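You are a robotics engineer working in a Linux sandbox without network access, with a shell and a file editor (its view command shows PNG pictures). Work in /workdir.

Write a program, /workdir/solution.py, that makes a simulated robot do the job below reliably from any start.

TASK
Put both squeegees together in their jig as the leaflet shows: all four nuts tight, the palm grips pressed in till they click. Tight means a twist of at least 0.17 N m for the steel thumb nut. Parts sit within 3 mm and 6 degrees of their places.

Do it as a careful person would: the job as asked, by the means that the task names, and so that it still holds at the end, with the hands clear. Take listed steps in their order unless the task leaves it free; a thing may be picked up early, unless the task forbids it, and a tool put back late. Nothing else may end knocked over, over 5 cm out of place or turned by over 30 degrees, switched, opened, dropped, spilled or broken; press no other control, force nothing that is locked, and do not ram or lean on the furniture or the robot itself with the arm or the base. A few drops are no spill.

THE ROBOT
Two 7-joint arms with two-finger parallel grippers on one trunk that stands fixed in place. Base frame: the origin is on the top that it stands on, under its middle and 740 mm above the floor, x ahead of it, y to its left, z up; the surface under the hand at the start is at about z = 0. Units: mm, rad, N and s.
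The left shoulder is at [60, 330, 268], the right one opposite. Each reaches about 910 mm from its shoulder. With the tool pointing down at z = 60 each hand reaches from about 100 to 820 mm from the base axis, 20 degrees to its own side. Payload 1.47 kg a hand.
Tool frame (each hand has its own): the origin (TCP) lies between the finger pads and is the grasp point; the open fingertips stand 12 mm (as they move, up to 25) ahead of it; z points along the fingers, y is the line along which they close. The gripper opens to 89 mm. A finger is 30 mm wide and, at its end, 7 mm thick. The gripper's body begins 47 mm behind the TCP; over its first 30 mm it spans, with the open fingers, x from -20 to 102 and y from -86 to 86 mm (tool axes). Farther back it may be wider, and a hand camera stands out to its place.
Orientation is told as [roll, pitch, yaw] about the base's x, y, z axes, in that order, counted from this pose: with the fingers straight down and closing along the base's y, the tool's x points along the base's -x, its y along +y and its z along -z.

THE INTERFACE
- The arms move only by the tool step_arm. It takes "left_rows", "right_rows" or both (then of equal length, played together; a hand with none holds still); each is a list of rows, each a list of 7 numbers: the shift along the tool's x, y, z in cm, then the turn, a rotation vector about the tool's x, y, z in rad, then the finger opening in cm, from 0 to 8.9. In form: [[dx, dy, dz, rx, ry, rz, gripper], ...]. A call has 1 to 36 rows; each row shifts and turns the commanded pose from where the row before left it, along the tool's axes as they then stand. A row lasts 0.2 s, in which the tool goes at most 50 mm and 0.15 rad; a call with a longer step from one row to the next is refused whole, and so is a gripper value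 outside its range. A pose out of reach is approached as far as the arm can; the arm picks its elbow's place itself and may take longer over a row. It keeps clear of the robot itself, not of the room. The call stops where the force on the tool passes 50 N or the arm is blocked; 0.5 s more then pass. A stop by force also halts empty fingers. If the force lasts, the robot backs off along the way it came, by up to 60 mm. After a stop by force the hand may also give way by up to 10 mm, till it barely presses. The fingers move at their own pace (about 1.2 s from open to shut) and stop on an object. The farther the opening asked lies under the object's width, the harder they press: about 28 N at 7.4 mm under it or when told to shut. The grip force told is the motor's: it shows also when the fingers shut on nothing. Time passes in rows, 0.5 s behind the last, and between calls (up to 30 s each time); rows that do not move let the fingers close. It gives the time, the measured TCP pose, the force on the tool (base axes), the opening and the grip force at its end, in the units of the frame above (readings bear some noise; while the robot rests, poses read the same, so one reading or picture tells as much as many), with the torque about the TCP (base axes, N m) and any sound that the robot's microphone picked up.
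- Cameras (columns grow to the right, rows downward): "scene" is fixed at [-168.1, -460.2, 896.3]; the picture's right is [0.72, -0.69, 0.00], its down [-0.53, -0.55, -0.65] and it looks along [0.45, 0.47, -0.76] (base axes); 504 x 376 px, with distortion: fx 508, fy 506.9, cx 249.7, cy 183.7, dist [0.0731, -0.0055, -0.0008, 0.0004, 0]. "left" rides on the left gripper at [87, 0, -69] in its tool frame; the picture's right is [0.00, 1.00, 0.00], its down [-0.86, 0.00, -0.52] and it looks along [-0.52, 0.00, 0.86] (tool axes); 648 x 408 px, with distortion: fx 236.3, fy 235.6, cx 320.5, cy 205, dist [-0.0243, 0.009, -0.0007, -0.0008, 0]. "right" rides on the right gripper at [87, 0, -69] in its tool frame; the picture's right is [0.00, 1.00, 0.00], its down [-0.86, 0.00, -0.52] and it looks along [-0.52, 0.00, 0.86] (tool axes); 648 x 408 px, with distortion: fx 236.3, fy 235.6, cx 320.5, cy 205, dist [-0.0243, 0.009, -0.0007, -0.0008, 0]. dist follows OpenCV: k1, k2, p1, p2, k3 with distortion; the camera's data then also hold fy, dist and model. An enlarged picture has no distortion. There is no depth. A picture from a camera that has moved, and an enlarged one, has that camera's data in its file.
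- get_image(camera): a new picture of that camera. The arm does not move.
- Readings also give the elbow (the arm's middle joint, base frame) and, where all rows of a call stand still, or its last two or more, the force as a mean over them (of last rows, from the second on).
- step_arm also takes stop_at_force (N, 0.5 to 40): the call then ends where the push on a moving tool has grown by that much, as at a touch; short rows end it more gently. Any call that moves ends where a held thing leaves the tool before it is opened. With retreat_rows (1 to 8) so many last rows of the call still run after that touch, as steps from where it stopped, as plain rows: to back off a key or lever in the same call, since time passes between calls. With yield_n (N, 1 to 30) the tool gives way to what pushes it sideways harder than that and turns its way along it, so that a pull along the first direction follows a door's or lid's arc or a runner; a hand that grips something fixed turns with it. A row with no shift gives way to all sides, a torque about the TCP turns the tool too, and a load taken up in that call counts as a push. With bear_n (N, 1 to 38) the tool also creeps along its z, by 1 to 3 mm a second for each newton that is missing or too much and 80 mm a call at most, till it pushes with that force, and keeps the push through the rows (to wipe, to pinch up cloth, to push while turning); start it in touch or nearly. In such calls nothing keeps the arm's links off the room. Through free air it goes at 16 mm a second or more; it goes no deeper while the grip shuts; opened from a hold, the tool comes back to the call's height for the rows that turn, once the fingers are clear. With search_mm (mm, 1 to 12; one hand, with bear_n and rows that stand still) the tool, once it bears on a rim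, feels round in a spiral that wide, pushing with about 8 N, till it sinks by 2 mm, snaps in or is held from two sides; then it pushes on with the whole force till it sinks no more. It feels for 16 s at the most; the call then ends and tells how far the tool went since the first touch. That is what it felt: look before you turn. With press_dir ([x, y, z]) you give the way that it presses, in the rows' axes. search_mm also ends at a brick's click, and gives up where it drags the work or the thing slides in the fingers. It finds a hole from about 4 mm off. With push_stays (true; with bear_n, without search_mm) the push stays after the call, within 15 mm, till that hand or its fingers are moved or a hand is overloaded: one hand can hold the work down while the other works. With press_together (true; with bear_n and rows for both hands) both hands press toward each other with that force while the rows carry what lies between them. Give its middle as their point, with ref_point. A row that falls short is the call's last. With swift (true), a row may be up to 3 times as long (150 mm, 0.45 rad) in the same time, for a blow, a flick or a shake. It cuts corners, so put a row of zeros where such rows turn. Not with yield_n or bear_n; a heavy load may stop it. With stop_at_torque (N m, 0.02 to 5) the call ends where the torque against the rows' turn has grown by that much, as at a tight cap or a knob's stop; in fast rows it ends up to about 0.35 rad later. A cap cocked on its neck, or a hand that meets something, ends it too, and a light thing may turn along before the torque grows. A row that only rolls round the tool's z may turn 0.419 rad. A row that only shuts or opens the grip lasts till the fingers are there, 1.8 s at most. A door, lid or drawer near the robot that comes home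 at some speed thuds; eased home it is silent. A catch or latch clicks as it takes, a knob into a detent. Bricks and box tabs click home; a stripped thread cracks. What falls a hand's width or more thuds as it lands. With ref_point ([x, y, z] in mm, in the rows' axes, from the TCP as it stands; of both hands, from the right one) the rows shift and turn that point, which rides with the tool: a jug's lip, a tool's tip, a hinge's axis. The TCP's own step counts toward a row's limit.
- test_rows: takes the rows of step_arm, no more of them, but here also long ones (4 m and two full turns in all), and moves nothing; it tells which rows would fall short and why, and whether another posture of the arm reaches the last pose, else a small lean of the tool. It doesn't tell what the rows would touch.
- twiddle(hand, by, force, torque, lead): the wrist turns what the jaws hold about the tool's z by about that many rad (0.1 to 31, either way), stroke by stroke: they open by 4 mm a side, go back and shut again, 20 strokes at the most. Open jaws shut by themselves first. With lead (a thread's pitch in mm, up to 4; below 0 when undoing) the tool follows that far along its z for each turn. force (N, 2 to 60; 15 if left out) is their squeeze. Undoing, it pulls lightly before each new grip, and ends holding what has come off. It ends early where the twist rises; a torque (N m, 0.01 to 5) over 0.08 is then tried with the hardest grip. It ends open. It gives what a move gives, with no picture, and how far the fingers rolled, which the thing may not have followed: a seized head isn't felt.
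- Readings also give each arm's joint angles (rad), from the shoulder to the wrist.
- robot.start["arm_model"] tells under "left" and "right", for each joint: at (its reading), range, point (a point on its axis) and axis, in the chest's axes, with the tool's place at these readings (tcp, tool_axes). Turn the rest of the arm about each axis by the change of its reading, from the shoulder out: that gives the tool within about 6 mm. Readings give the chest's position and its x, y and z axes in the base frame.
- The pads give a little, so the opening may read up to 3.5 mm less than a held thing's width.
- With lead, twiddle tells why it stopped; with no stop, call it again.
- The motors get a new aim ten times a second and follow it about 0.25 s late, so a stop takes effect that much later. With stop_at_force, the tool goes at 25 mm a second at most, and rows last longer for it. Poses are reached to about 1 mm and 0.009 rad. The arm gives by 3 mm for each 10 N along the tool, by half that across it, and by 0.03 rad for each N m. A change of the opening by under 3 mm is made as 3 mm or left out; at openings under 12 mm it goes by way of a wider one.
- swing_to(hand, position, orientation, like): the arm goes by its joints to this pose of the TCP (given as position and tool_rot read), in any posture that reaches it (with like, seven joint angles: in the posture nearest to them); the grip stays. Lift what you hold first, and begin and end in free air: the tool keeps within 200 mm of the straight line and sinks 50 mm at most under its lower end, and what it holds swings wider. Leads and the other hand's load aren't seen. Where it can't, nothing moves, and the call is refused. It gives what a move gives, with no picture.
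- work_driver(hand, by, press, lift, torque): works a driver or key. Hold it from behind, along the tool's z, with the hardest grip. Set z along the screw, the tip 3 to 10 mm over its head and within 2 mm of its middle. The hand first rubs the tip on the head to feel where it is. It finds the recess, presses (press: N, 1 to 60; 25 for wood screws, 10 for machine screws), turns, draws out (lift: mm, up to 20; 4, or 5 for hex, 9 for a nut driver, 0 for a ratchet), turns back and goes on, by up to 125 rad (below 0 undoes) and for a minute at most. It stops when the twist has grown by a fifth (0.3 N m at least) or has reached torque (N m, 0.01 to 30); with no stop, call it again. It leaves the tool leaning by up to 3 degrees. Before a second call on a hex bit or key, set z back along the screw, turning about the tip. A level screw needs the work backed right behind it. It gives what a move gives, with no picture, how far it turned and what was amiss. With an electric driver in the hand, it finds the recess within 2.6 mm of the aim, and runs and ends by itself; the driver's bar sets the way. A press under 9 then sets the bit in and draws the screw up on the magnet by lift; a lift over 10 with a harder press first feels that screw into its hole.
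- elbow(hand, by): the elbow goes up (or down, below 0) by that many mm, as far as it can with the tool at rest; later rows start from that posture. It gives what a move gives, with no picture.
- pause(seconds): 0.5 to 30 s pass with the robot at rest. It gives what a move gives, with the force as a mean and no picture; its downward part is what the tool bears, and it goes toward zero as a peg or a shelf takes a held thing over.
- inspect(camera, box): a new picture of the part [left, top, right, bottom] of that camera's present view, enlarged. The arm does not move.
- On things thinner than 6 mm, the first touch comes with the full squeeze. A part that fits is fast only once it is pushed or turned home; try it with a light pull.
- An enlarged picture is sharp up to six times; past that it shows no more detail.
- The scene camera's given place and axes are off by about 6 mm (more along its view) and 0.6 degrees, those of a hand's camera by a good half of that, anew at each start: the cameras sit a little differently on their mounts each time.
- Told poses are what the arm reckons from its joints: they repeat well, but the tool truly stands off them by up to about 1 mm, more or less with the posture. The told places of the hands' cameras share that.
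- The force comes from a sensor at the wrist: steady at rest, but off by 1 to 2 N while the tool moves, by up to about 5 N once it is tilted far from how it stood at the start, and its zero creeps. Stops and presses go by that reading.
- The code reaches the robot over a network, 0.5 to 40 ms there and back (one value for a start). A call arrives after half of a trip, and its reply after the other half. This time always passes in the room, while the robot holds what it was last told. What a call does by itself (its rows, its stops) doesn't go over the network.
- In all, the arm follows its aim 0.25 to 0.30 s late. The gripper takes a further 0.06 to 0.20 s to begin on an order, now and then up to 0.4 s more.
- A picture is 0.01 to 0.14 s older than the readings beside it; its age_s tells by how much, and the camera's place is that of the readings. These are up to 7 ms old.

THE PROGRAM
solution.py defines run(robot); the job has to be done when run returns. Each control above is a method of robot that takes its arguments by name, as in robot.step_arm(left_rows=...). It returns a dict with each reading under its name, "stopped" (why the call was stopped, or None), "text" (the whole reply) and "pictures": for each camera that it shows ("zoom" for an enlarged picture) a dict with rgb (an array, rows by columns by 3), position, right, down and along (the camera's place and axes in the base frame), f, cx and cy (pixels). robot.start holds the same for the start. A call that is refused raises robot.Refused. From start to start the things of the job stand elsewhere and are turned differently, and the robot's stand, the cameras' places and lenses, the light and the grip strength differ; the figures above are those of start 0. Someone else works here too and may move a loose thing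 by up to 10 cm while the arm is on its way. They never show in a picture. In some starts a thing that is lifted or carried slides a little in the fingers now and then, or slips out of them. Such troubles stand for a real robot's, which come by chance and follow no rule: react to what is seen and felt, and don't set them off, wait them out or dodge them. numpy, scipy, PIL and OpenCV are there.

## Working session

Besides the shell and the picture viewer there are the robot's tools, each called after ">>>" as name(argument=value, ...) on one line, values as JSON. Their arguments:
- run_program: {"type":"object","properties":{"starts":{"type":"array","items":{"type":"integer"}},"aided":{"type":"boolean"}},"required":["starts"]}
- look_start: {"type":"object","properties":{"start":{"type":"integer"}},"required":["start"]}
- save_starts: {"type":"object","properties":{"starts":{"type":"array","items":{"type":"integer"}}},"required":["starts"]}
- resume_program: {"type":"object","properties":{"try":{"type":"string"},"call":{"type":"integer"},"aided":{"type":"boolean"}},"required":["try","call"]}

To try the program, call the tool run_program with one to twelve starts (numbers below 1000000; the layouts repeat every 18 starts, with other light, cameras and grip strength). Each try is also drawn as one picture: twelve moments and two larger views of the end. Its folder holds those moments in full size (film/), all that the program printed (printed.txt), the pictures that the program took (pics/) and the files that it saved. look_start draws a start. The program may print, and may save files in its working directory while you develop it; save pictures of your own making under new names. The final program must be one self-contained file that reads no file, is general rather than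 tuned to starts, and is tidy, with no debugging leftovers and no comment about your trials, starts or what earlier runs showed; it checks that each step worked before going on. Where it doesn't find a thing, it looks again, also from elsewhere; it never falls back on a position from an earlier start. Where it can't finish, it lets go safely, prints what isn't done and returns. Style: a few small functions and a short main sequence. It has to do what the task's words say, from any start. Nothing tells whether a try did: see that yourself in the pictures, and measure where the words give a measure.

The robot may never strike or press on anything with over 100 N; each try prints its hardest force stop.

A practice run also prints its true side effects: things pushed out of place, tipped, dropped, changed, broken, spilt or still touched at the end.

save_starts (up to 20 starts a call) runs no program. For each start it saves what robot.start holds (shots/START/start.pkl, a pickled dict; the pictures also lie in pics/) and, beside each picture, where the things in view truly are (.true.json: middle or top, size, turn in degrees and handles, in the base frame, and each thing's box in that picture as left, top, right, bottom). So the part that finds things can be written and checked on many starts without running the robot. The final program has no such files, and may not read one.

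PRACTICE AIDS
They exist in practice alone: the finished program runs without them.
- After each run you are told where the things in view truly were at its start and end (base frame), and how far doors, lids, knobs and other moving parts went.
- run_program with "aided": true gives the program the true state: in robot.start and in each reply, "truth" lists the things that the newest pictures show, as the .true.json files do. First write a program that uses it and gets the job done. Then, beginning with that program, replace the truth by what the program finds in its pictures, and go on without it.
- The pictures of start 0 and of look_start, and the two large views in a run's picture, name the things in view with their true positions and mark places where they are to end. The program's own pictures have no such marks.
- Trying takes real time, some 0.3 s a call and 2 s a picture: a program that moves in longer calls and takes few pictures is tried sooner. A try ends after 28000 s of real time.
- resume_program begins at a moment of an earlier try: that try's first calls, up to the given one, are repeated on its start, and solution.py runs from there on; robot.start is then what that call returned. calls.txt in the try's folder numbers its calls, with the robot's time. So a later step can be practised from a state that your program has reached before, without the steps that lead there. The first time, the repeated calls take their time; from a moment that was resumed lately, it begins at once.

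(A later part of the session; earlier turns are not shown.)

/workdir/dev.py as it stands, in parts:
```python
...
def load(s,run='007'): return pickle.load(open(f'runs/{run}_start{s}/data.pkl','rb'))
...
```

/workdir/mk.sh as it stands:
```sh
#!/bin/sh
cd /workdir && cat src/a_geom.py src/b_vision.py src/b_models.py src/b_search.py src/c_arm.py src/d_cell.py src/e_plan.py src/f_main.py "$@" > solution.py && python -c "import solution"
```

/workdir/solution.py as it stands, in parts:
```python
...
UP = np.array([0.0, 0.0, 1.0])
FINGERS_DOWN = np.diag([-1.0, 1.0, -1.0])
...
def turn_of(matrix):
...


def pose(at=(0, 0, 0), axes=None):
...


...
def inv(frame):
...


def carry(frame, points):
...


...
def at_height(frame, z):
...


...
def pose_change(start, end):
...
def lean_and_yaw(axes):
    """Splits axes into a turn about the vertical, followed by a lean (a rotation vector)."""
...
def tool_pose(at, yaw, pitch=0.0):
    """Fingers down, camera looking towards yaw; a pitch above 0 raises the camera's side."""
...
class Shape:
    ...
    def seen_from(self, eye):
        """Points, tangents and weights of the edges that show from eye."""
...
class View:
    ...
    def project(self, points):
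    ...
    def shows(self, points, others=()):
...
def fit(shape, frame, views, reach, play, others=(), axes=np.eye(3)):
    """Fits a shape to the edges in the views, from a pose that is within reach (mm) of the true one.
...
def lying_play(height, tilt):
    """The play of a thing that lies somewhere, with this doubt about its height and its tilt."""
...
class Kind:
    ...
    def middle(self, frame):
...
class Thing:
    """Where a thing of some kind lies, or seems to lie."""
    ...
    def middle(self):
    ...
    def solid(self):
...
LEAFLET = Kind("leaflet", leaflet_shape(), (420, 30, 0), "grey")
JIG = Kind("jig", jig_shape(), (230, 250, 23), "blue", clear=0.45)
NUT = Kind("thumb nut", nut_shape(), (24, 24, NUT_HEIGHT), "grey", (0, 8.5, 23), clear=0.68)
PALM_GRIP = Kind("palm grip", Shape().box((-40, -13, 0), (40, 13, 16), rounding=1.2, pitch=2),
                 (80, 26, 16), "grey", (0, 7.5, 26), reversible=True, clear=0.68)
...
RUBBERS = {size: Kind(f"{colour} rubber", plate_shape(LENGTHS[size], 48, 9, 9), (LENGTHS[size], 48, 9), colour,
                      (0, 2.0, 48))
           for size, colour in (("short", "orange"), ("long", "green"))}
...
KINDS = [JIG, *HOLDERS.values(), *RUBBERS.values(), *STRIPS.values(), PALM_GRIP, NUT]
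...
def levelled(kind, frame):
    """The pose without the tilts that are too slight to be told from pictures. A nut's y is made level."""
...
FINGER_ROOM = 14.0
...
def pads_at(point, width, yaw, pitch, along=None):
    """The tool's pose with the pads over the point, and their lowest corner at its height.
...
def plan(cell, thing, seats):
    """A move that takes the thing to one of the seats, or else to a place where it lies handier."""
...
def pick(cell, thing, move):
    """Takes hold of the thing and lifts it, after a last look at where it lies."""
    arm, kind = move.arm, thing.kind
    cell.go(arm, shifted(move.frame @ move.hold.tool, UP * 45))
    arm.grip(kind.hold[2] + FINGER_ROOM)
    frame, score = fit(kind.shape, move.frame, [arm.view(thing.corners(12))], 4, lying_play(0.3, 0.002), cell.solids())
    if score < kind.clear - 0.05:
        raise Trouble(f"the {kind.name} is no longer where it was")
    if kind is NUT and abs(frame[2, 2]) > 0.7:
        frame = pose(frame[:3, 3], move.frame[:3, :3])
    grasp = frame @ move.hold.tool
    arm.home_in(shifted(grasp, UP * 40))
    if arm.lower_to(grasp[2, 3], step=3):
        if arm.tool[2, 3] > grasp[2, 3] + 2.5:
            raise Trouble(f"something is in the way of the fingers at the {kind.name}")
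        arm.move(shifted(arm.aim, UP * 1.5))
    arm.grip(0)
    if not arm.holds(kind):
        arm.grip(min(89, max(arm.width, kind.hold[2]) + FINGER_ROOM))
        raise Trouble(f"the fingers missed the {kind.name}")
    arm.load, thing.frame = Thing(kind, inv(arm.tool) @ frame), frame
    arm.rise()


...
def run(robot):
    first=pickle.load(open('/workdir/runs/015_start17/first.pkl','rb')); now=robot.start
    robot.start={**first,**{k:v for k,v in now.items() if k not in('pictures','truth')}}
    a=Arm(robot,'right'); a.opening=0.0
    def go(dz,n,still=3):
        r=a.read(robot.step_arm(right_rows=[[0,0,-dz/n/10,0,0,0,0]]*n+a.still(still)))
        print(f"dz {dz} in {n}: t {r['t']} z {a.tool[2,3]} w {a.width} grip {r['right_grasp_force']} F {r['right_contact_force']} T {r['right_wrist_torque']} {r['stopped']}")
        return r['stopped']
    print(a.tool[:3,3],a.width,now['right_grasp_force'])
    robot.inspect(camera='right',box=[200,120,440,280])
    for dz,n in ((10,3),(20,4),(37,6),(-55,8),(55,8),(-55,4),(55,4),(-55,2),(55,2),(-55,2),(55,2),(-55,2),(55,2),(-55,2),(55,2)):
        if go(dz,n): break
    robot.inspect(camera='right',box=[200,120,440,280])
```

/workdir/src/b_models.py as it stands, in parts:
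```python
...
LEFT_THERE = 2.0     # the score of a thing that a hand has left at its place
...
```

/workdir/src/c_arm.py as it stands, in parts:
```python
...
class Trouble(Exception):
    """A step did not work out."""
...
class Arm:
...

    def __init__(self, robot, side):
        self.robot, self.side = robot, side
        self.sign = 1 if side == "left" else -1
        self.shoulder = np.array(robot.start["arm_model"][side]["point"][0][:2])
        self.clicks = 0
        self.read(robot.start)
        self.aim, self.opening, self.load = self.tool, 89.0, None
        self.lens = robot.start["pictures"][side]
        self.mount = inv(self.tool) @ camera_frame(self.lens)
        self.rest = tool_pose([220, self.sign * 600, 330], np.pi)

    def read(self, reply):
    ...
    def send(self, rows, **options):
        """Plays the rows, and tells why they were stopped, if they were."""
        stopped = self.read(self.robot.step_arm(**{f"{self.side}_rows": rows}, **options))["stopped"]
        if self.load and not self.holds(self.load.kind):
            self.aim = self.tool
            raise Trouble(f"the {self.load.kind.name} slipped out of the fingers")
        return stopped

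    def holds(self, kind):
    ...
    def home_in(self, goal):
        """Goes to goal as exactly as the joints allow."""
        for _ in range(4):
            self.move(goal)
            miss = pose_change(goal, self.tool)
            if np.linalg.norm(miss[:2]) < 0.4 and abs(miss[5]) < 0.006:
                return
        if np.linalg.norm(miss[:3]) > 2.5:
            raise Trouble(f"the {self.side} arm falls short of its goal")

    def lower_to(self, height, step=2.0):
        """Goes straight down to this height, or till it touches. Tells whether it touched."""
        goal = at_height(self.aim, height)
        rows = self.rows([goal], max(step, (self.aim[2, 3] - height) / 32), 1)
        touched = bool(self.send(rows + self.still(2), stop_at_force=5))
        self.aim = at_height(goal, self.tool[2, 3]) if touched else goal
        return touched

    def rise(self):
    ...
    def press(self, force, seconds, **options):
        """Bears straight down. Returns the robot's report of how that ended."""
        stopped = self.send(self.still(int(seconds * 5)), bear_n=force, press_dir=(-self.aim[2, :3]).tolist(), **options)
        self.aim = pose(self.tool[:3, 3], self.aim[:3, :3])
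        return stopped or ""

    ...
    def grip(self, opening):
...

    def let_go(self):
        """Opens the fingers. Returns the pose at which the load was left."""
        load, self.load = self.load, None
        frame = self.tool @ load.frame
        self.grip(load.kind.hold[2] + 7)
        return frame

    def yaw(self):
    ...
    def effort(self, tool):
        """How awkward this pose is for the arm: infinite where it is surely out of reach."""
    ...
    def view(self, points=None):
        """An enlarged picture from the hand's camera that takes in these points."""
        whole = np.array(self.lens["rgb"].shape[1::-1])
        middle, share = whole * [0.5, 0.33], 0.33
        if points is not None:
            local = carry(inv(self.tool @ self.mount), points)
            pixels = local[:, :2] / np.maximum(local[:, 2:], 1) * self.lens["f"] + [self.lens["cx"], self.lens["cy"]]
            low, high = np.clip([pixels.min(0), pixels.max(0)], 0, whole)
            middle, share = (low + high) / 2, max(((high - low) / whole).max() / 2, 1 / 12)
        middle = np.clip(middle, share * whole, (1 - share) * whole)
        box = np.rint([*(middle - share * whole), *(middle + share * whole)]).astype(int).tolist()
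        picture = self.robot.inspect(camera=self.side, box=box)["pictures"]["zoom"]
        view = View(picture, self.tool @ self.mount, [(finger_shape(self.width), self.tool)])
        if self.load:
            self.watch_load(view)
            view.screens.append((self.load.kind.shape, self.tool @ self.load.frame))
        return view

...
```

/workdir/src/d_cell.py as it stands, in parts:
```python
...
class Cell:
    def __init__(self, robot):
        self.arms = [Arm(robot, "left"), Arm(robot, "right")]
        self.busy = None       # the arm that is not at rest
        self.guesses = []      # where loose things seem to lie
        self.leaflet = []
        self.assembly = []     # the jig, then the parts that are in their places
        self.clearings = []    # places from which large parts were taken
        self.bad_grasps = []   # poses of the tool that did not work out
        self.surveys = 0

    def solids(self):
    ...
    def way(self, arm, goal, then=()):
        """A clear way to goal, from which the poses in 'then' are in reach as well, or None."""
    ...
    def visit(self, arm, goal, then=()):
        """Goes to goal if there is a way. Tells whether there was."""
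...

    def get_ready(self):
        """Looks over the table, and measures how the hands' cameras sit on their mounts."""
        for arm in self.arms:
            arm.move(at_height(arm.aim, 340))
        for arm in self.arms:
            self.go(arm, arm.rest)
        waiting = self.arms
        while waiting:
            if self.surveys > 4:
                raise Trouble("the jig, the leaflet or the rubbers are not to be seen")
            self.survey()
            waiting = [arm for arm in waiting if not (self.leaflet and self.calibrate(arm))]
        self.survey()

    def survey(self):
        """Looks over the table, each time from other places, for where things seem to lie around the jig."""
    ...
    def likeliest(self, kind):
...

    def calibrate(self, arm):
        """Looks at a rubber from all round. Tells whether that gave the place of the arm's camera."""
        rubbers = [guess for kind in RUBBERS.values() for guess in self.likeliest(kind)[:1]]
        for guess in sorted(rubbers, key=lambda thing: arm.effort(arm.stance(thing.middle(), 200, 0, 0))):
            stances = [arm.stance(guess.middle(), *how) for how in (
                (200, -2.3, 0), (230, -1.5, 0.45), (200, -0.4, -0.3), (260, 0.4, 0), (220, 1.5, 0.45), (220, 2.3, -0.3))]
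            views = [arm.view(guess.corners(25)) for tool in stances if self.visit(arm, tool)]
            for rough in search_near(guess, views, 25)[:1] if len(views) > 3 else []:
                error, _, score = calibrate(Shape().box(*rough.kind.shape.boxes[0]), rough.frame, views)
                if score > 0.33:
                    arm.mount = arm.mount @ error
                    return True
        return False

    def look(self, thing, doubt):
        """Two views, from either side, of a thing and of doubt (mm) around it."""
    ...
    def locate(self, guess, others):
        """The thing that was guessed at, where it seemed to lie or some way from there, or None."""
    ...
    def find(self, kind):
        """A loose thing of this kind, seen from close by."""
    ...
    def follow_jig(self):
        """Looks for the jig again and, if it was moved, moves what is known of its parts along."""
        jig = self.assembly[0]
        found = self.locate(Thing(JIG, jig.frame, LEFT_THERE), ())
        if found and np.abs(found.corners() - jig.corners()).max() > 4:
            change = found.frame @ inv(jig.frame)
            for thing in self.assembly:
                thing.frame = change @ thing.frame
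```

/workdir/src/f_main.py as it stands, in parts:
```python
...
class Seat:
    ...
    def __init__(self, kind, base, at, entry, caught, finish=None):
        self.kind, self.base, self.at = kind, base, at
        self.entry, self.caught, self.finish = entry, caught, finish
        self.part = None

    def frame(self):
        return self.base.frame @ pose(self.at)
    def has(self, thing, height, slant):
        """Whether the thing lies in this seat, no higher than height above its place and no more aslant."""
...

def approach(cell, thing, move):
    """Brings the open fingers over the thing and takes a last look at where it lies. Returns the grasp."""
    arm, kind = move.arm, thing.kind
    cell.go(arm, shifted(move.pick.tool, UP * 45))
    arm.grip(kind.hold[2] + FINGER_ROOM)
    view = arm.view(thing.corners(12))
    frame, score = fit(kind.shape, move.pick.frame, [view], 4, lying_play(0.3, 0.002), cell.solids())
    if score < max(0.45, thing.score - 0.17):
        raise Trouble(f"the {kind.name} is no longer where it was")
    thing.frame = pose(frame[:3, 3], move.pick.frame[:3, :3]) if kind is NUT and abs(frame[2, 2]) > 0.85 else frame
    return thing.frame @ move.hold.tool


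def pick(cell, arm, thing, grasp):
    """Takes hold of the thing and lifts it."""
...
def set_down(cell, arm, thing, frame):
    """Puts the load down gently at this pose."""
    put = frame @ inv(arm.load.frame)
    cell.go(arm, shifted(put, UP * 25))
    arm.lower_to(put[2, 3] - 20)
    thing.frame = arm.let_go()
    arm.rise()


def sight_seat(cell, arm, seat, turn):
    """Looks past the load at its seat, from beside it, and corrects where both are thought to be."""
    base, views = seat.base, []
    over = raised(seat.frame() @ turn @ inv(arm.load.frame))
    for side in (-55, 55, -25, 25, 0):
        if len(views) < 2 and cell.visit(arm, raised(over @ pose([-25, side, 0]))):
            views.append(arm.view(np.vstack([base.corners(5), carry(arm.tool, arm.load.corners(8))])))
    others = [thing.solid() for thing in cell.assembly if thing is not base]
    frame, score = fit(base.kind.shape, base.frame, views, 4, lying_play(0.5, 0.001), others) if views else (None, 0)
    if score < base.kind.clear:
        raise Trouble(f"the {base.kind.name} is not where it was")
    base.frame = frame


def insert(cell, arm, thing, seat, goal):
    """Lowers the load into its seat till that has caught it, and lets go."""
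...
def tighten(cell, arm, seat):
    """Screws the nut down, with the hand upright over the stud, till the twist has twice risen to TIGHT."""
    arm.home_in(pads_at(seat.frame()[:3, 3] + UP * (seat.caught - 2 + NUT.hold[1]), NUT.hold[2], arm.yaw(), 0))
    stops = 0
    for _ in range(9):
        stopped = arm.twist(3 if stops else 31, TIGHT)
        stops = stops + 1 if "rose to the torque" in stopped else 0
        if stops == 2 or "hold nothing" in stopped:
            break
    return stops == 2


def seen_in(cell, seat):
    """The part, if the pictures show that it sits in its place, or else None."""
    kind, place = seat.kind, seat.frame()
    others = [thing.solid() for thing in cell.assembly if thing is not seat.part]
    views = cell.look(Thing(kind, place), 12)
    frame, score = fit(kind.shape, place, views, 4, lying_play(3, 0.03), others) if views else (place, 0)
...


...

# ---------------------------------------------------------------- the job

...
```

```bash
cd /workdir && python - <<'E'
def sub(f,a,b,n=1):
    s=open(f).read(); assert s.count(a)>=1,(f,a); open(f,'w').write(s.replace(a,b) if n==0 else s.replace(a,b,n))
f='src/c_arm.py'
sub(f,'''    def let_go(self):
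        """Opens the fingers. Returns the pose at which the load was left."""
        load, self.load = self.load, None
        frame = self.tool @ load.frame
        self.grip(load.kind.hold[2] + 7)
        return frame
''','''    def let_go(self, thing):
        """Opens the fingers, and notes where the thing that they held is left."""
        thing.frame, thing.score, self.load = self.tool @ self.load.frame, LEFT_THERE, None
        self.grip(thing.kind.hold[2] + 7)
''')
f='src/d_cell.py'
sub(f,'''        self.clearings = []    # places from which large parts were taken
''','''        self.clearings = []    # where the rubbers lay: free room once they are fitted
''')
sub(f,'''            waiting = [arm for arm in waiting if not (self.leaflet and self.calibrate(arm))]
        self.survey()
''','''            waiting = [arm for arm in waiting if not (self.leaflet and self.calibrate(arm))]
        self.survey()
        self.clearings = [guess.frame[:3, 3] for guess in self.rubbers()]
''')
sub(f,'''    def calibrate(self, arm):''','''    def rubbers(self):
        return [guess for kind in RUBBERS.values() for guess in self.likeliest(kind)[:1]]

    def calibrate(self, arm):''')
sub(f,'''        rubbers = [guess for kind in RUBBERS.values() for guess in self.likeliest(kind)[:1]]
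        for guess in sorted(rubbers,''','''        for guess in sorted(self.rubbers(),''')
sub(f,'''        found = self.locate(Thing(JIG, jig.frame, LEFT_THERE), ())''','''        found = self.locate(Thing(JIG, jig.frame, LEFT_THERE), self.solids()[1:])''')
f='src/f_main.py'
sub(f,'''        self.part = None

''','''        self.part, self.done = None, False

''')
sub(f,'score < max(0.45, thing.score - 0.17)','score < kind.clear - 0.05')
sub(f,'    if score < base.kind.clear:','    if score < base.kind.clear - 0.05:')
sub(f,'thing.frame = arm.let_go()\n    arm.rise()','arm.let_go(thing)\n    arm.rise()')
sub(f,'''            thing.frame = arm.let_go()
            return
''','''            return arm.let_go(thing)
''')
sub(f,'pads_at(seat.frame()[:3, 3] + UP * (seat.caught - 2 + NUT.hold[1]), NUT','pads_at(seat.part.frame[:3, 3] + UP * NUT.hold[1], NUT')
s=open(f).read(); a=s.index('def seen_in'); b=s.index('# ---------------------------------------------------------------- the job')
s=s[:a]+'''def seen_in_place(cell, seat):
    """Whether the pictures show the seat's part in its place. If so, its pose is taken from them."""
    kind, place = seat.kind, seat.frame()
    views = cell.look(Thing(kind, place), 12)
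    frame, score = fit(kind.shape, place, views, 4, lying_play(3, 0.03), cell.solids()) if views else (place, 0)
    seen = Thing(kind, levelled(kind, frame), score)
    if score < 0.5 or not seat.has(seen, 2.7, 0.04):
        return False
    seat.part = seen
    return True


def hover(cell, thing):
    """Brings open fingers over a part that lies in its seat already. Returns the arm."""
    tools = [tool_pose(thing.middle() + UP * 55, lean_and_yaw(thing.frame)[1] + turn) for turn in (0, np.pi)]
    for arm, tool in sorted(itertools.product(cell.arms, tools), key=lambda way: way[0].effort(way[1])):
        if cell.visit(arm, tool):
            arm.grip(thing.kind.hold[2] + FINGER_ROOM)
            return arm
    raise Trouble(f"no arm reaches the {thing.kind.name}")


def fetch(cell, thing, seats):
    """Moves the thing into one of the seats, or sets it aside for a better grasp. Returns the seat, if any."""
    move = plan(cell, thing, seats)
    arm, grasp = move.arm, approach(cell, thing, move)
    pick(cell, arm, thing, grasp)
    put = next((put for put in move.puts if cell.way(arm, put.tool)), None)
    if put is None:
        cell.bad_grasps.append(grasp)
        raise Trouble(f"the {arm.side} arm finds no way with the {thing.kind.name}")
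    if put.seat:
        insert(cell, arm, thing, put.seat, put.frame)
    else:
        set_down(cell, arm, thing, put.frame)
    return put.seat


def bring(cell, thing, seats):
    """Takes the thing a step further: into a seat, where it is made fast, or to a handier place."""
    seat = next((seat for seat in seats if seat.finish and seat.has(thing, seat.caught + 0.5, 0.1)), None)
    if seat:
        hover(cell, thing)
    seat = seat or fetch(cell, thing, seats)
    if seat:
        arm, seat.part = cell.busy, thing
        fast = seat.finish is None or seat.finish(cell, arm, seat)
        arm.rise()
        seat.done = fast and seen_in_place(cell, seat)
        if not seat.done:
            raise Trouble(f"the {seat.kind.name} is not fast in its place")
        cell.assembly.append(seat.part)


def recover(cell, thing):
    """After a mishap: puts the thing back if it is still held, or else notes where it left the hand."""
    arm, kind = cell.busy, thing.kind
    held = arm.load and arm.holds(kind)
    if held:
        try:
            arm.rise()
            set_down(cell, arm, thing, thing.frame)
        except Trouble as trouble:
            print(f"{trouble}: leaving it here")
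    if arm.load:
        if arm.holds(kind):
            arm.lower_to(0, step=3)
        arm.let_go(thing)
        thing.frame = at_height(levelled(kind, thing.frame), 10)
    arm.rise()
    if held:
        cell.follow_jig()


def fill(cell, *seats):
    """Puts a part into each of these seats, which are all of one kind."""
    kind = seats[0].kind
    for _ in range(5 + 4 * len(seats)):
        thing, count = cell.find(kind), len(cell.assembly)
        try:
            bring(cell, thing, [seat for seat in seats if not seat.done])
        except Trouble as trouble:
            print(f"{trouble}: trying again")
            recover(cell, thing)
        if all(seat.done for seat in seats):
            return
        if len(cell.assembly) == count:
            cell.guesses.append(Thing(kind, thing.frame, max(thing.score, 0.99)))
    raise Trouble(f"the {kind.name} could not be fitted")


'''+s[b:]
s=s.replace('''            arm.grip(thing.kind.hold[2] + FINGER_ROOM)
            return arm
''','''            return arm.grip(thing.kind.hold[2] + FINGER_ROOM)
''').replace(' in its seat already. Returns the arm."""',' in its seat already."""')
open(f,'w').write(s)
E
cat > t_log.py <<'E'

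import pickle, time, traceback
np.set_printoptions(precision=1,suppress=True,linewidth=200)
LOG=[None]; SPY=[None]; CELL_=[None]; SEATS=[]; RESUME=None; SAVE_ALL=False
def log(*a):
    if LOG[0] is None: LOG[0]=open('log.txt','w')
    print(f'[{SPY[0].n} {SPY[0].t:.0f}s]',*a,file=LOG[0],flush=True)
def show(T):
    l,y=lean_and_yaw(T[:3,:3]); return f"{T[:3,3]} y{np.degrees(y):.1f}"+(f" lean{np.degrees(l[:2])}" if np.abs(l).max()>0.003 else '')+(' INV' if T[2,2]<-0.9 else '')
def showtool(T): return show(T@pose(axes=FINGERS_DOWN))
def delta(T): return f"{T[:3,3]}r{np.degrees(turn_of(T))}"
def overlay(view,items):
    im=view.rgb[:,:,::-1].copy()
    for shape,frame in items:
        p,t,w=shape.seen_from(carry(inv(frame),view.camera[:3,3])); p=carry(frame,p)
        ok=np.ones(len(p),bool) if any(s is shape for s,_ in view.screens) else view.shows(p)
        for u,v in view.project(p[ok]): cv2.circle(im,(int(u*16),int(v*16)),12,(0,0,255),-1,cv2.LINE_AA,4)
    return im
def save(views,items,name):
    if views: cv2.imwrite(f'o{SPY[0].n:04d}_{name.replace(" ","_")}.jpg',np.hstack([overlay(v,items)[:400,:640] for v in views[:2]]))
class Spy:
    def __init__(s,robot): s.r=robot; s.start=robot.start; s.Refused=robot.Refused; s.truth=[]; s.n=0; s.t=0; s.counts=defaultdict(int); s.real=defaultdict(float)
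    def __getattr__(s,name):
        def call(**k):
            s.n+=1; s.counts[name]+=1; t0=time.time(); r=getattr(s.r,name)(**k); s.real[name]+=time.time()-t0; s.t=r.get('t',s.t); s.last=r
            if r.get('pictures'): s.truth=r.get('truth',[])
            extra=' / '.join(l[:170] for l in r['text'].split('\n') if not l.startswith(('left_','right_','chest','t:','truth')) and 'joints allow' not in l)
            if name=='twiddle' or 'bear_n' in k or (r.get('stopped') and 'stop_at_force' not in k) or 'heard' in r['text'] or 'short' in r['text'] and name=='step_arm':
                log('     ~',name,{a:b for a,b in k.items() if 'rows' not in a and a not in('press_dir','hand','lead','torque')},'|',extra.replace('; the commanded pose is now the measured one','').replace('tool went since the first touch','went').replace('it sank and bears again, or is held from two sides','SANK').replace('the twist at the wrist rose to the torque asked for','TORQUE'))
            return r
        return call
def truth(thing):
    w=thing.kind.name.split(); T=[t for t in SPY[0].truth if all(x in t['name'] for x in w)]
    if not T: return ''
    t=min(T,key=lambda t:np.linalg.norm(thing.middle()-t['centre']))
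    return f"| true d{thing.middle()-t['centre']} y{t['yaw']} tilt{t['tilt']}"
def patch(owner,name):
    def deco(f):
        old=getattr(owner,name) if owner else globals()[name]; new=lambda *a,**k:f(old,*a,**k)
        setattr(owner,name,new) if owner else globals().__setitem__(name,new)
    return deco
LOOKS=[[]]; VIEWS={}
@patch(Arm,'view')
def _(old,arm,*a):
    v=old(arm,*a); LOOKS[0]=LOOKS[0][-1:]+[v]
    VIEWS[SPY[0].n]=dict(side=arm.side,tool=arm.tool,mount=arm.mount,width=arm.width,load=arm.load and (ALL.index(arm.load.kind),arm.load.frame)); pickle.dump(VIEWS,open('views.pkl','wb')); return v
@patch(None,'calibrate')
def _(old,shape,frame,views):
    e,f,s=old(shape,frame,views); log('calib',len(views),delta(e),show(f),round(s,2)); return e,f,s
@patch(Cell,'survey')
def _(old,cell):
    old(cell); log('survey',[show(l.frame) for l in cell.leaflet],'; '.join(f"{k.name[:8]} "+' '.join(f"{g.score:.2f}" for g in cell.likeliest(k)[:5 if k is NUT else 3 if k is PALM_GRIP else 2]) for k in KINDS))
@patch(Cell,'examine')
def _(old,cell,guess,others):
    t=old(cell,guess,others)
    log('examine',guess.kind.name,guess.middle().round(),round(guess.score,2),cell.busy.side,'->',t and f"{show(t.frame)} sc {t.score:.2f} {truth(t)}")
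    if t is None or SAVE_ALL or guess.score>0.985: save(LOOKS[0],[(t or guess).solid()],'examine')
    return t
@patch(None,'plan')
def _(old,cell,thing,seats):
    n=SPY[0].n; m=old(cell,thing,seats); log(' plan',m.arm.side,f'cost {m.hold.cost:.1f}+{m.pick.cost:.1f}+{m.puts[0].cost:.1f}','from',showtool(m.pick.tool),'to',showtool(m.puts[0].tool),'seat' if m.puts[0].seat else 'ASIDE','calls',SPY[0].n-n); return m
@patch(None,'approach')
def _(old,cell,thing,move):
    try: g=old(cell,thing,move)
    except Trouble: save(LOOKS[0][-1:],[thing.solid()],'pick'); log('  last look',round(LASTFIT[0],2)); raise
    log('  last look',delta(inv(move.pick.frame)@thing.frame),'sc',round(LASTFIT[0],2)); return g
@patch(None,'pick')
def _(old,cell,arm,thing,grasp):
    old(cell,arm,thing,grasp); log('  picked: w',arm.width,'hold off',delta(arm.load.frame@inv(thing.frame)@grasp))
@patch(Arm,'watch_load')
def _(old,arm,view):
    f=arm.load.frame; old(arm,view); d=pose_change(f,arm.load.frame); odd=np.abs(d[:3]).max()>1.5 or np.abs(d[3:]).max()>0.015 or arm.load.score<0.55
    if odd or np.abs(d[:3]).max()>0.45: log('   in hand',d[:3],np.degrees(d[3:]),round(arm.load.score,2),'SLID' if odd else '')
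    if odd or SAVE_ALL: save([view],[(arm.load.kind.shape,arm.tool@arm.load.frame)],'held')
@patch(None,'sight_seat')
def _(old,cell,arm,seat,turn):
    f=seat.base.frame; CUR[0]=(seat,turn)
    try: old(cell,arm,seat,turn)
    except Trouble: log('  sight failed',round(LASTFIT[0],2)); save(LOOKS[0],[seat.base.solid()],'sight'); raise
    log('  sight',delta(inv(f)@seat.base.frame),'sc',round(LASTFIT[0],2),'load sc',round(arm.load.score,2))
    if SAVE_ALL: save(LOOKS[0],[seat.base.solid()],'sight')
LASTFIT=[0,None]; CUR=[None]
@patch(None,'fit')
def _(old,*a,**k):
    r=old(*a,**k); LASTFIT[:]=r[::-1]; return r
def rel(arm):
    if arm.load and CUR[0] and CUR[0][0].kind is arm.load.kind: return 'part vs seat '+delta(inv(CUR[0][0].frame()@CUR[0][1])@arm.tool@arm.load.frame)
    return f'z {arm.tool[2,3]:.1f}'
@patch(Arm,'lower_to')
def _(old,arm,height,**k):
    t=old(arm,height,**k)
    if t or arm.load: log('   lowered',t,f'over goal {arm.tool[2,3]-height:.1f}',rel(arm))
    return t
@patch(Arm,'press')
def _(old,arm,*a,**k):
    z=arm.tool[2,3]; t=old(arm,*a,**k); log('   pressed',f'dz {arm.tool[2,3]-z:.1f}',rel(arm)); return t
@patch(Arm,'twist')
def _(old,arm,*a,**k):
    p=arm.tool[:3,3]; t=old(arm,*a,**k); log('   twisted',arm.tool[:3,3]-p,arm.tool[:3,3]); return t
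@patch(None,'push')
def _(old,cell,arm,seat,point,force):
    ok=old(cell,arm,seat,point,force); log('   push',ok,'clicks',[a.clicks for a in cell.arms]); return ok
@patch(None,'seen_in_place')
def _(old,cell,seat):
    ok=old(cell,seat); p=Thing(seat.kind,LASTFIT[1],LASTFIT[0]); log('  check',ok,delta(inv(seat.frame())@p.frame),f'sc {p.score:.2f}',truth(p))
    if not ok or SAVE_ALL: save(LOOKS[0],[p.solid()],'check')
    return ok
@patch(None,'recover')
def _(old,cell,thing):
    log('TROUBLE',traceback.format_exc().strip().split('\n')[-1].split('Trouble: ')[-1],'at',showtool(cell.busy.tool)); old(cell,thing)
ALL=KINDS+[LEAFLET]
pack=lambda things:[(ALL.index(t.kind),t.frame,t.score) for t in things]
unpack=lambda rows:[Thing(ALL[k],f,s) for k,f,s in rows]
@patch(Cell,'find')
def _(old,cell,kind):
    if RESUME and kind is JIG and cell.assembly: return cell.assembly.pop(0)
    pickle.dump(dict(guesses=pack(cell.guesses),leaflet=pack(cell.leaflet),assembly=pack(cell.assembly),surveys=cell.surveys,busy=cell.arms.index(cell.busy),clearings=cell.clearings,
        arms=[{k:getattr(a,k) for k in('aim','opening','mount')} for a in cell.arms],done=[s.done and cell.assembly.index(s.part) for s in SEATS]),open(f'state{SPY[0].n:04d}.pkl','wb'))
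    log('FIND',kind.name); return old(cell,kind)
@patch(Seat,'__init__')
def _(old,seat,*a,**k):
    old(seat,*a,**k); SEATS.append(seat)
    if RESUME and len(SEATS)<=len(STATE['done']) and STATE['done'][len(SEATS)-1]: seat.part=STATE['things'][STATE['done'][len(SEATS)-1]]; seat.done=True
    if RESUME and len(SEATS)==1: CELL_[0].assembly=list(STATE['things'])
@patch(None,'fill')
def _(old,cell,*seats):
    if not all(s.done for s in seats): old(cell,*seats)
@patch(Cell,'get_ready')
def _(old,cell):
    CELL_[0]=cell
    if not RESUME: return old(cell)
    STATE['things']=unpack(STATE['assembly']); cell.assembly=list(STATE['things']); cell.guesses=unpack(STATE['guesses']); cell.leaflet=unpack(STATE['leaflet']); cell.surveys=STATE['surveys']; cell.busy=cell.arms[STATE['busy']]; cell.clearings=STATE['clearings']
    for a,d in zip(cell.arms,STATE['arms']): a.__dict__.update(d)
STATE={}
@patch(None,'run')
def _(old,robot):
    t0=time.time(); spy=SPY[0]=Spy(robot)
    if RESUME:
        folder=f'/workdir/runs/{RESUME[0]}'; STATE.update(pickle.load(open(f'{folder}/state{RESUME[1]:04d}.pkl','rb'))); spy.n=RESUME[1]
        spy.start={**pickle.load(open(f'{folder}/first.pkl','rb')),**{k:v for k,v in robot.start.items() if k not in('pictures','truth')}}
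    pickle.dump(dict(spy.start),open('first.pkl','wb'))
    try: old(spy)
    finally: log('END',dict(spy.counts),{k:round(v) for k,v in spy.real.items()},f'real {time.time()-t0:.0f}s cpu {time.process_time():.0f}')
E
./mk.sh t_log.py && python -m pyflakes solution.py 2>/dev/null | head; cat src/f_main.py | sed -n 1,30p >/dev/null
```

```text
(no output)
```

```bash
cd /workdir && ls && cat mk.sh && wc -l src/*.py solution.py && cat t_log.py && cat t_opt.py
```

```text
base.py
col.py
dev.py
errs007.pkl
geo2.py
geo3.py
geo4.py
geo5.py
geo_fit.py
hv.py
kin.py
mk.sh
mont.py
pics
runs
shots
show_truth.py
solution.py
src
src_old1
src_old2
start0
t_collect.py
t_log.py
t_mech.py
t_mech2.py
t_opt.py
t_r12.py
t_side.py
t_slip.py
t_util.py
tc.py
ti.py
tj.py
tk.py
tr.py
ts.py
v
#!/bin/sh
cd /workdir && cat src/a_geom.py src/b_vision.py src/b_models.py src/b_search.py src/c_arm.py src/d_cell.py src/e_plan.py src/f_main.py "$@" > solution.py && python -c "import solution"
    92 src/a_geom.py
   118 src/b_models.py
   127 src/b_search.py
   256 src/b_vision.py
   219 src/c_arm.py
   157 src/d_cell.py
   112 src/e_plan.py
   266 src/f_main.py
  1490 solution.py
  2837 total

import pickle, time, traceback
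np.set_printoptions(precision=1,suppress=True,linewidth=200)
LOG=[None]; SPY=[None]; CELL_=[None]; SEATS=[]; RESUME=None; SAVE_ALL=False
def log(*a):
    if LOG[0] is None: LOG[0]=open('log.txt','w')
    print(f'[{SPY[0].n} {SPY[0].t:.0f}s]',*a,file=LOG[0],flush=True)
def show(T):
    l,y=lean_and_yaw(T[:3,:3]); return f"{T[:3,3]} y{np.degrees(y):.1f}"+(f" lean{np.degrees(l[:2])}" if np.abs(l).max()>0.003 else '')+(' INV' if T[2,2]<-0.9 else '')
def showtool(T): return show(T@pose(axes=FINGERS_DOWN))
def delta(T): return f"{T[:3,3]}r{np.degrees(turn_of(T))}"
def overlay(view,items):
    im=view.rgb[:,:,::-1].copy()
    for shape,frame in items:
        p,t,w=shape.seen_from(carry(inv(frame),view.camera[:3,3])); p=carry(frame,p)
        ok=np.ones(len(p),bool) if any(s is shape for s,_ in view.screens) else view.shows(p)
        for u,v in view.project(p[ok]): cv2.circle(im,(int(u*16),int(v*16)),12,(0,0,255),-1,cv2.LINE_AA,4)
    return im
def save(views,items,name):
    if views: cv2.imwrite(f'o{SPY[0].n:04d}_{name.replace(" ","_")}.jpg',np.hstack([overlay(v,items)[:400,:640] for v in views[:2]]))
class Spy:
    def __init__(s,robot): s.r=robot; s.start=robot.start; s.Refused=robot.Refused; s.truth=[]; s.n=0; s.t=0; s.counts=defaultdict(int); s.real=defaultdict(float)
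    def __getattr__(s,name):
        def call(**k):
            s.n+=1; s.counts[name]+=1; t0=time.time(); r=getattr(s.r,name)(**k); s.real[name]+=time.time()-t0; s.t=r.get('t',s.t); s.last=r
            if r.get('pictures'): s.truth=r.get('truth',[])
            extra=' / '.join(l[:170] for l in r['text'].split('\n') if not l.startswith(('left_','right_','chest','t:','truth')) and 'joints allow' not in l)
            if name=='twiddle' or 'bear_n' in k or (r.get('stopped') and 'stop_at_force' not in k) or 'heard' in r['text'] or 'short' in r['text'] and name=='step_arm':
                log('     ~',name,{a:b for a,b in k.items() if 'rows' not in a and a not in('press_dir','hand','lead','torque')},'|',extra.replace('; the commanded pose is now the measured one','').replace('tool went since the first touch','went').replace('it sank and bears again, or is held from two sides','SANK').replace('the twist at the wrist rose to the torque asked for','TORQUE'))
            return r
        return call
def truth(thing):
    w=thing.kind.name.split(); T=[t for t in SPY[0].truth if all(x in t['name'] for x in w)]
    if not T: return ''
    t=min(T,key=lambda t:np.linalg.norm(thing.middle()-t['centre']))
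    return f"| true d{thing.middle()-t['centre']} y{t['yaw']} tilt{t['tilt']}"
def patch(owner,name):
    def deco(f):
        old=getattr(owner,name) if owner else globals()[name]; new=lambda *a,**k:f(old,*a,**k)
        setattr(owner,name,new) if owner else globals().__setitem__(name,new)
    return deco
LOOKS=[[]]; VIEWS={}
@patch(Arm,'view')
def _(old,arm,*a):
    v=old(arm,*a); LOOKS[0]=LOOKS[0][-1:]+[v]
    VIEWS[SPY[0].n]=dict(side=arm.side,tool=arm.tool,mount=arm.mount,width=arm.width,load=arm.load and (ALL.index(arm.load.kind),arm.load.frame)); pickle.dump(VIEWS,open('views.pkl','wb')); return v
@patch(None,'calibrate')
def _(old,shape,frame,views):
    e,f,s=old(shape,frame,views); log('calib',len(views),delta(e),show(f),round(s,2)); return e,f,s
@patch(Cell,'survey')
def _(old,cell):
    old(cell); log('survey',[show(l.frame) for l in cell.leaflet],'; '.join(f"{k.name[:8]} "+' '.join(f"{g.score:.2f}" for g in cell.likeliest(k)[:5 if k is NUT else 3 if k is PALM_GRIP else 2]) for k in KINDS))
@patch(Cell,'examine')
def _(old,cell,guess,others):
    t=old(cell,guess,others)
    log('examine',guess.kind.name,guess.middle().round(),round(guess.score,2),cell.busy.side,'->',t and f"{show(t.frame)} sc {t.score:.2f} {truth(t)}")
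    if t is None or SAVE_ALL or guess.score>0.985: save(LOOKS[0],[(t or guess).solid()],'examine')
    return t
@patch(None,'plan')
def _(old,cell,thing,seats):
    n=SPY[0].n; m=old(cell,thing,seats); log(' plan',m.arm.side,f'cost {m.hold.cost:.1f}+{m.pick.cost:.1f}+{m.puts[0].cost:.1f}','from',showtool(m.pick.tool),'to',showtool(m.puts[0].tool),'seat' if m.puts[0].seat else 'ASIDE','calls',SPY[0].n-n); return m
@patch(None,'approach')
def _(old,cell,thing,move):
    try: g=old(cell,thing,move)
    except Trouble: save(LOOKS[0][-1:],[thing.solid()],'pick'); log('  last look',round(LASTFIT[0],2)); raise
    log('  last look',delta(inv(move.pick.frame)@thing.frame),'sc',round(LASTFIT[0],2)); return g
@patch(None,'pick')
def _(old,cell,arm,thing,grasp):
    old(cell,arm,thing,grasp); log('  picked: w',arm.width,'hold off',delta(arm.load.frame@inv(thing.frame)@grasp))
@patch(Arm,'watch_load')
def _(old,arm,view):
    f=arm.load.frame; old(arm,view); d=pose_change(f,arm.load.frame); odd=np.abs(d[:3]).max()>1.5 or np.abs(d[3:]).max()>0.015 or arm.load.score<0.55
    if odd or np.abs(d[:3]).max()>0.45: log('   in hand',d[:3],np.degrees(d[3:]),round(arm.load.score,2),'SLID' if odd else '')
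    if odd or SAVE_ALL: save([view],[(arm.load.kind.shape,arm.tool@arm.load.frame)],'held')
@patch(None,'sight_seat')
def _(old,cell,arm,seat,turn):
    f=seat.base.frame; CUR[0]=(seat,turn)
    try: old(cell,arm,seat,turn)
    except Trouble: log('  sight failed',round(LASTFIT[0],2)); save(LOOKS[0],[seat.base.solid()],'sight'); raise
    log('  sight',delta(inv(f)@seat.base.frame),'sc',round(LASTFIT[0],2),'load sc',round(arm.load.score,2))
    if SAVE_ALL: save(LOOKS[0],[seat.base.solid()],'sight')
LASTFIT=[0,None]; CUR=[None]
@patch(None,'fit')
def _(old,*a,**k):
    r=old(*a,**k); LASTFIT[:]=r[::-1]; return r
def rel(arm):
    if arm.load and CUR[0] and CUR[0][0].kind is arm.load.kind: return 'part vs seat '+delta(inv(CUR[0][0].frame()@CUR[0][1])@arm.tool@arm.load.frame)
    return f'z {arm.tool[2,3]:.1f}'
@patch(Arm,'lower_to')
def _(old,arm,height,**k):
    t=old(arm,height,**k)
    if t or arm.load: log('   lowered',t,f'over goal {arm.tool[2,3]-height:.1f}',rel(arm))
    return t
@patch(Arm,'press')
def _(old,arm,*a,**k):
    z=arm.tool[2,3]; t=old(arm,*a,**k); log('   pressed',f'dz {arm.tool[2,3]-z:.1f}',rel(arm)); return t
@patch(Arm,'twist')
def _(old,arm,*a,**k):
    p=arm.tool[:3,3]; t=old(arm,*a,**k); log('   twisted',arm.tool[:3,3]-p,arm.tool[:3,3]); return t
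@patch(None,'push')
def _(old,cell,arm,seat,point,force):
    ok=old(cell,arm,seat,point,force); log('   push',ok,'clicks',[a.clicks for a in cell.arms]); return ok
@patch(None,'seen_in_place')
def _(old,cell,seat):
    ok=old(cell,seat); p=Thing(seat.kind,LASTFIT[1],LASTFIT[0]); log('  check',ok,delta(inv(seat.frame())@p.frame),f'sc {p.score:.2f}',truth(p))
    if not ok or SAVE_ALL: save(LOOKS[0],[p.solid()],'check')
    return ok
@patch(None,'recover')
def _(old,cell,thing):
    log('TROUBLE',traceback.format_exc().strip().split('\n')[-1].split('Trouble: ')[-1],'at',showtool(cell.busy.tool)); old(cell,thing)
ALL=KINDS+[LEAFLET]
pack=lambda things:[(ALL.index(t.kind),t.frame,t.score) for t in things]
unpack=lambda rows:[Thing(ALL[k],f,s) for k,f,s in rows]
@patch(Cell,'find')
def _(old,cell,kind):
    if RESUME and kind is JIG and cell.assembly: return cell.assembly.pop(0)
    pickle.dump(dict(guesses=pack(cell.guesses),leaflet=pack(cell.leaflet),assembly=pack(cell.assembly),surveys=cell.surveys,busy=cell.arms.index(cell.busy),clearings=cell.clearings,
        arms=[{k:getattr(a,k) for k in('aim','opening','mount')} for a in cell.arms],done=[s.done and cell.assembly.index(s.part) for s in SEATS]),open(f'state{SPY[0].n:04d}.pkl','wb'))
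    log('FIND',kind.name); return old(cell,kind)
@patch(Seat,'__init__')
def _(old,seat,*a,**k):
    old(seat,*a,**k); SEATS.append(seat)
    if RESUME and len(SEATS)<=len(STATE['done']) and STATE['done'][len(SEATS)-1]: seat.part=STATE['things'][STATE['done'][len(SEATS)-1]]; seat.done=True
    if RESUME and len(SEATS)==1: CELL_[0].assembly=list(STATE['things'])
@patch(None,'fill')
def _(old,cell,*seats):
    if not all(s.done for s in seats): old(cell,*seats)
@patch(Cell,'get_ready')
def _(old,cell):
    CELL_[0]=cell
    if not RESUME: return old(cell)
    STATE['things']=unpack(STATE['assembly']); cell.assembly=list(STATE['things']); cell.guesses=unpack(STATE['guesses']); cell.leaflet=unpack(STATE['leaflet']); cell.surveys=STATE['surveys']; cell.busy=cell.arms[STATE['busy']]; cell.clearings=STATE['clearings']
    for a,d in zip(cell.arms,STATE['arms']): a.__dict__.update(d)
STATE={}
@patch(None,'run')
def _(old,robot):
    t0=time.time(); spy=SPY[0]=Spy(robot)
    if RESUME:
        folder=f'/workdir/runs/{RESUME[0]}'; STATE.update(pickle.load(open(f'{folder}/state{RESUME[1]:04d}.pkl','rb'))); spy.n=RESUME[1]
        spy.start={**pickle.load(open(f'{folder}/first.pkl','rb')),**{k:v for k,v in robot.start.items() if k not in('pictures','truth')}}
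    pickle.dump(dict(spy.start),open('first.pkl','wb'))
    try: old(spy)
    finally: log('END',dict(spy.counts),{k:round(v) for k,v in spy.real.items()},f'real {time.time()-t0:.0f}s cpu {time.process_time():.0f}')
SAVE_ALL=True
```

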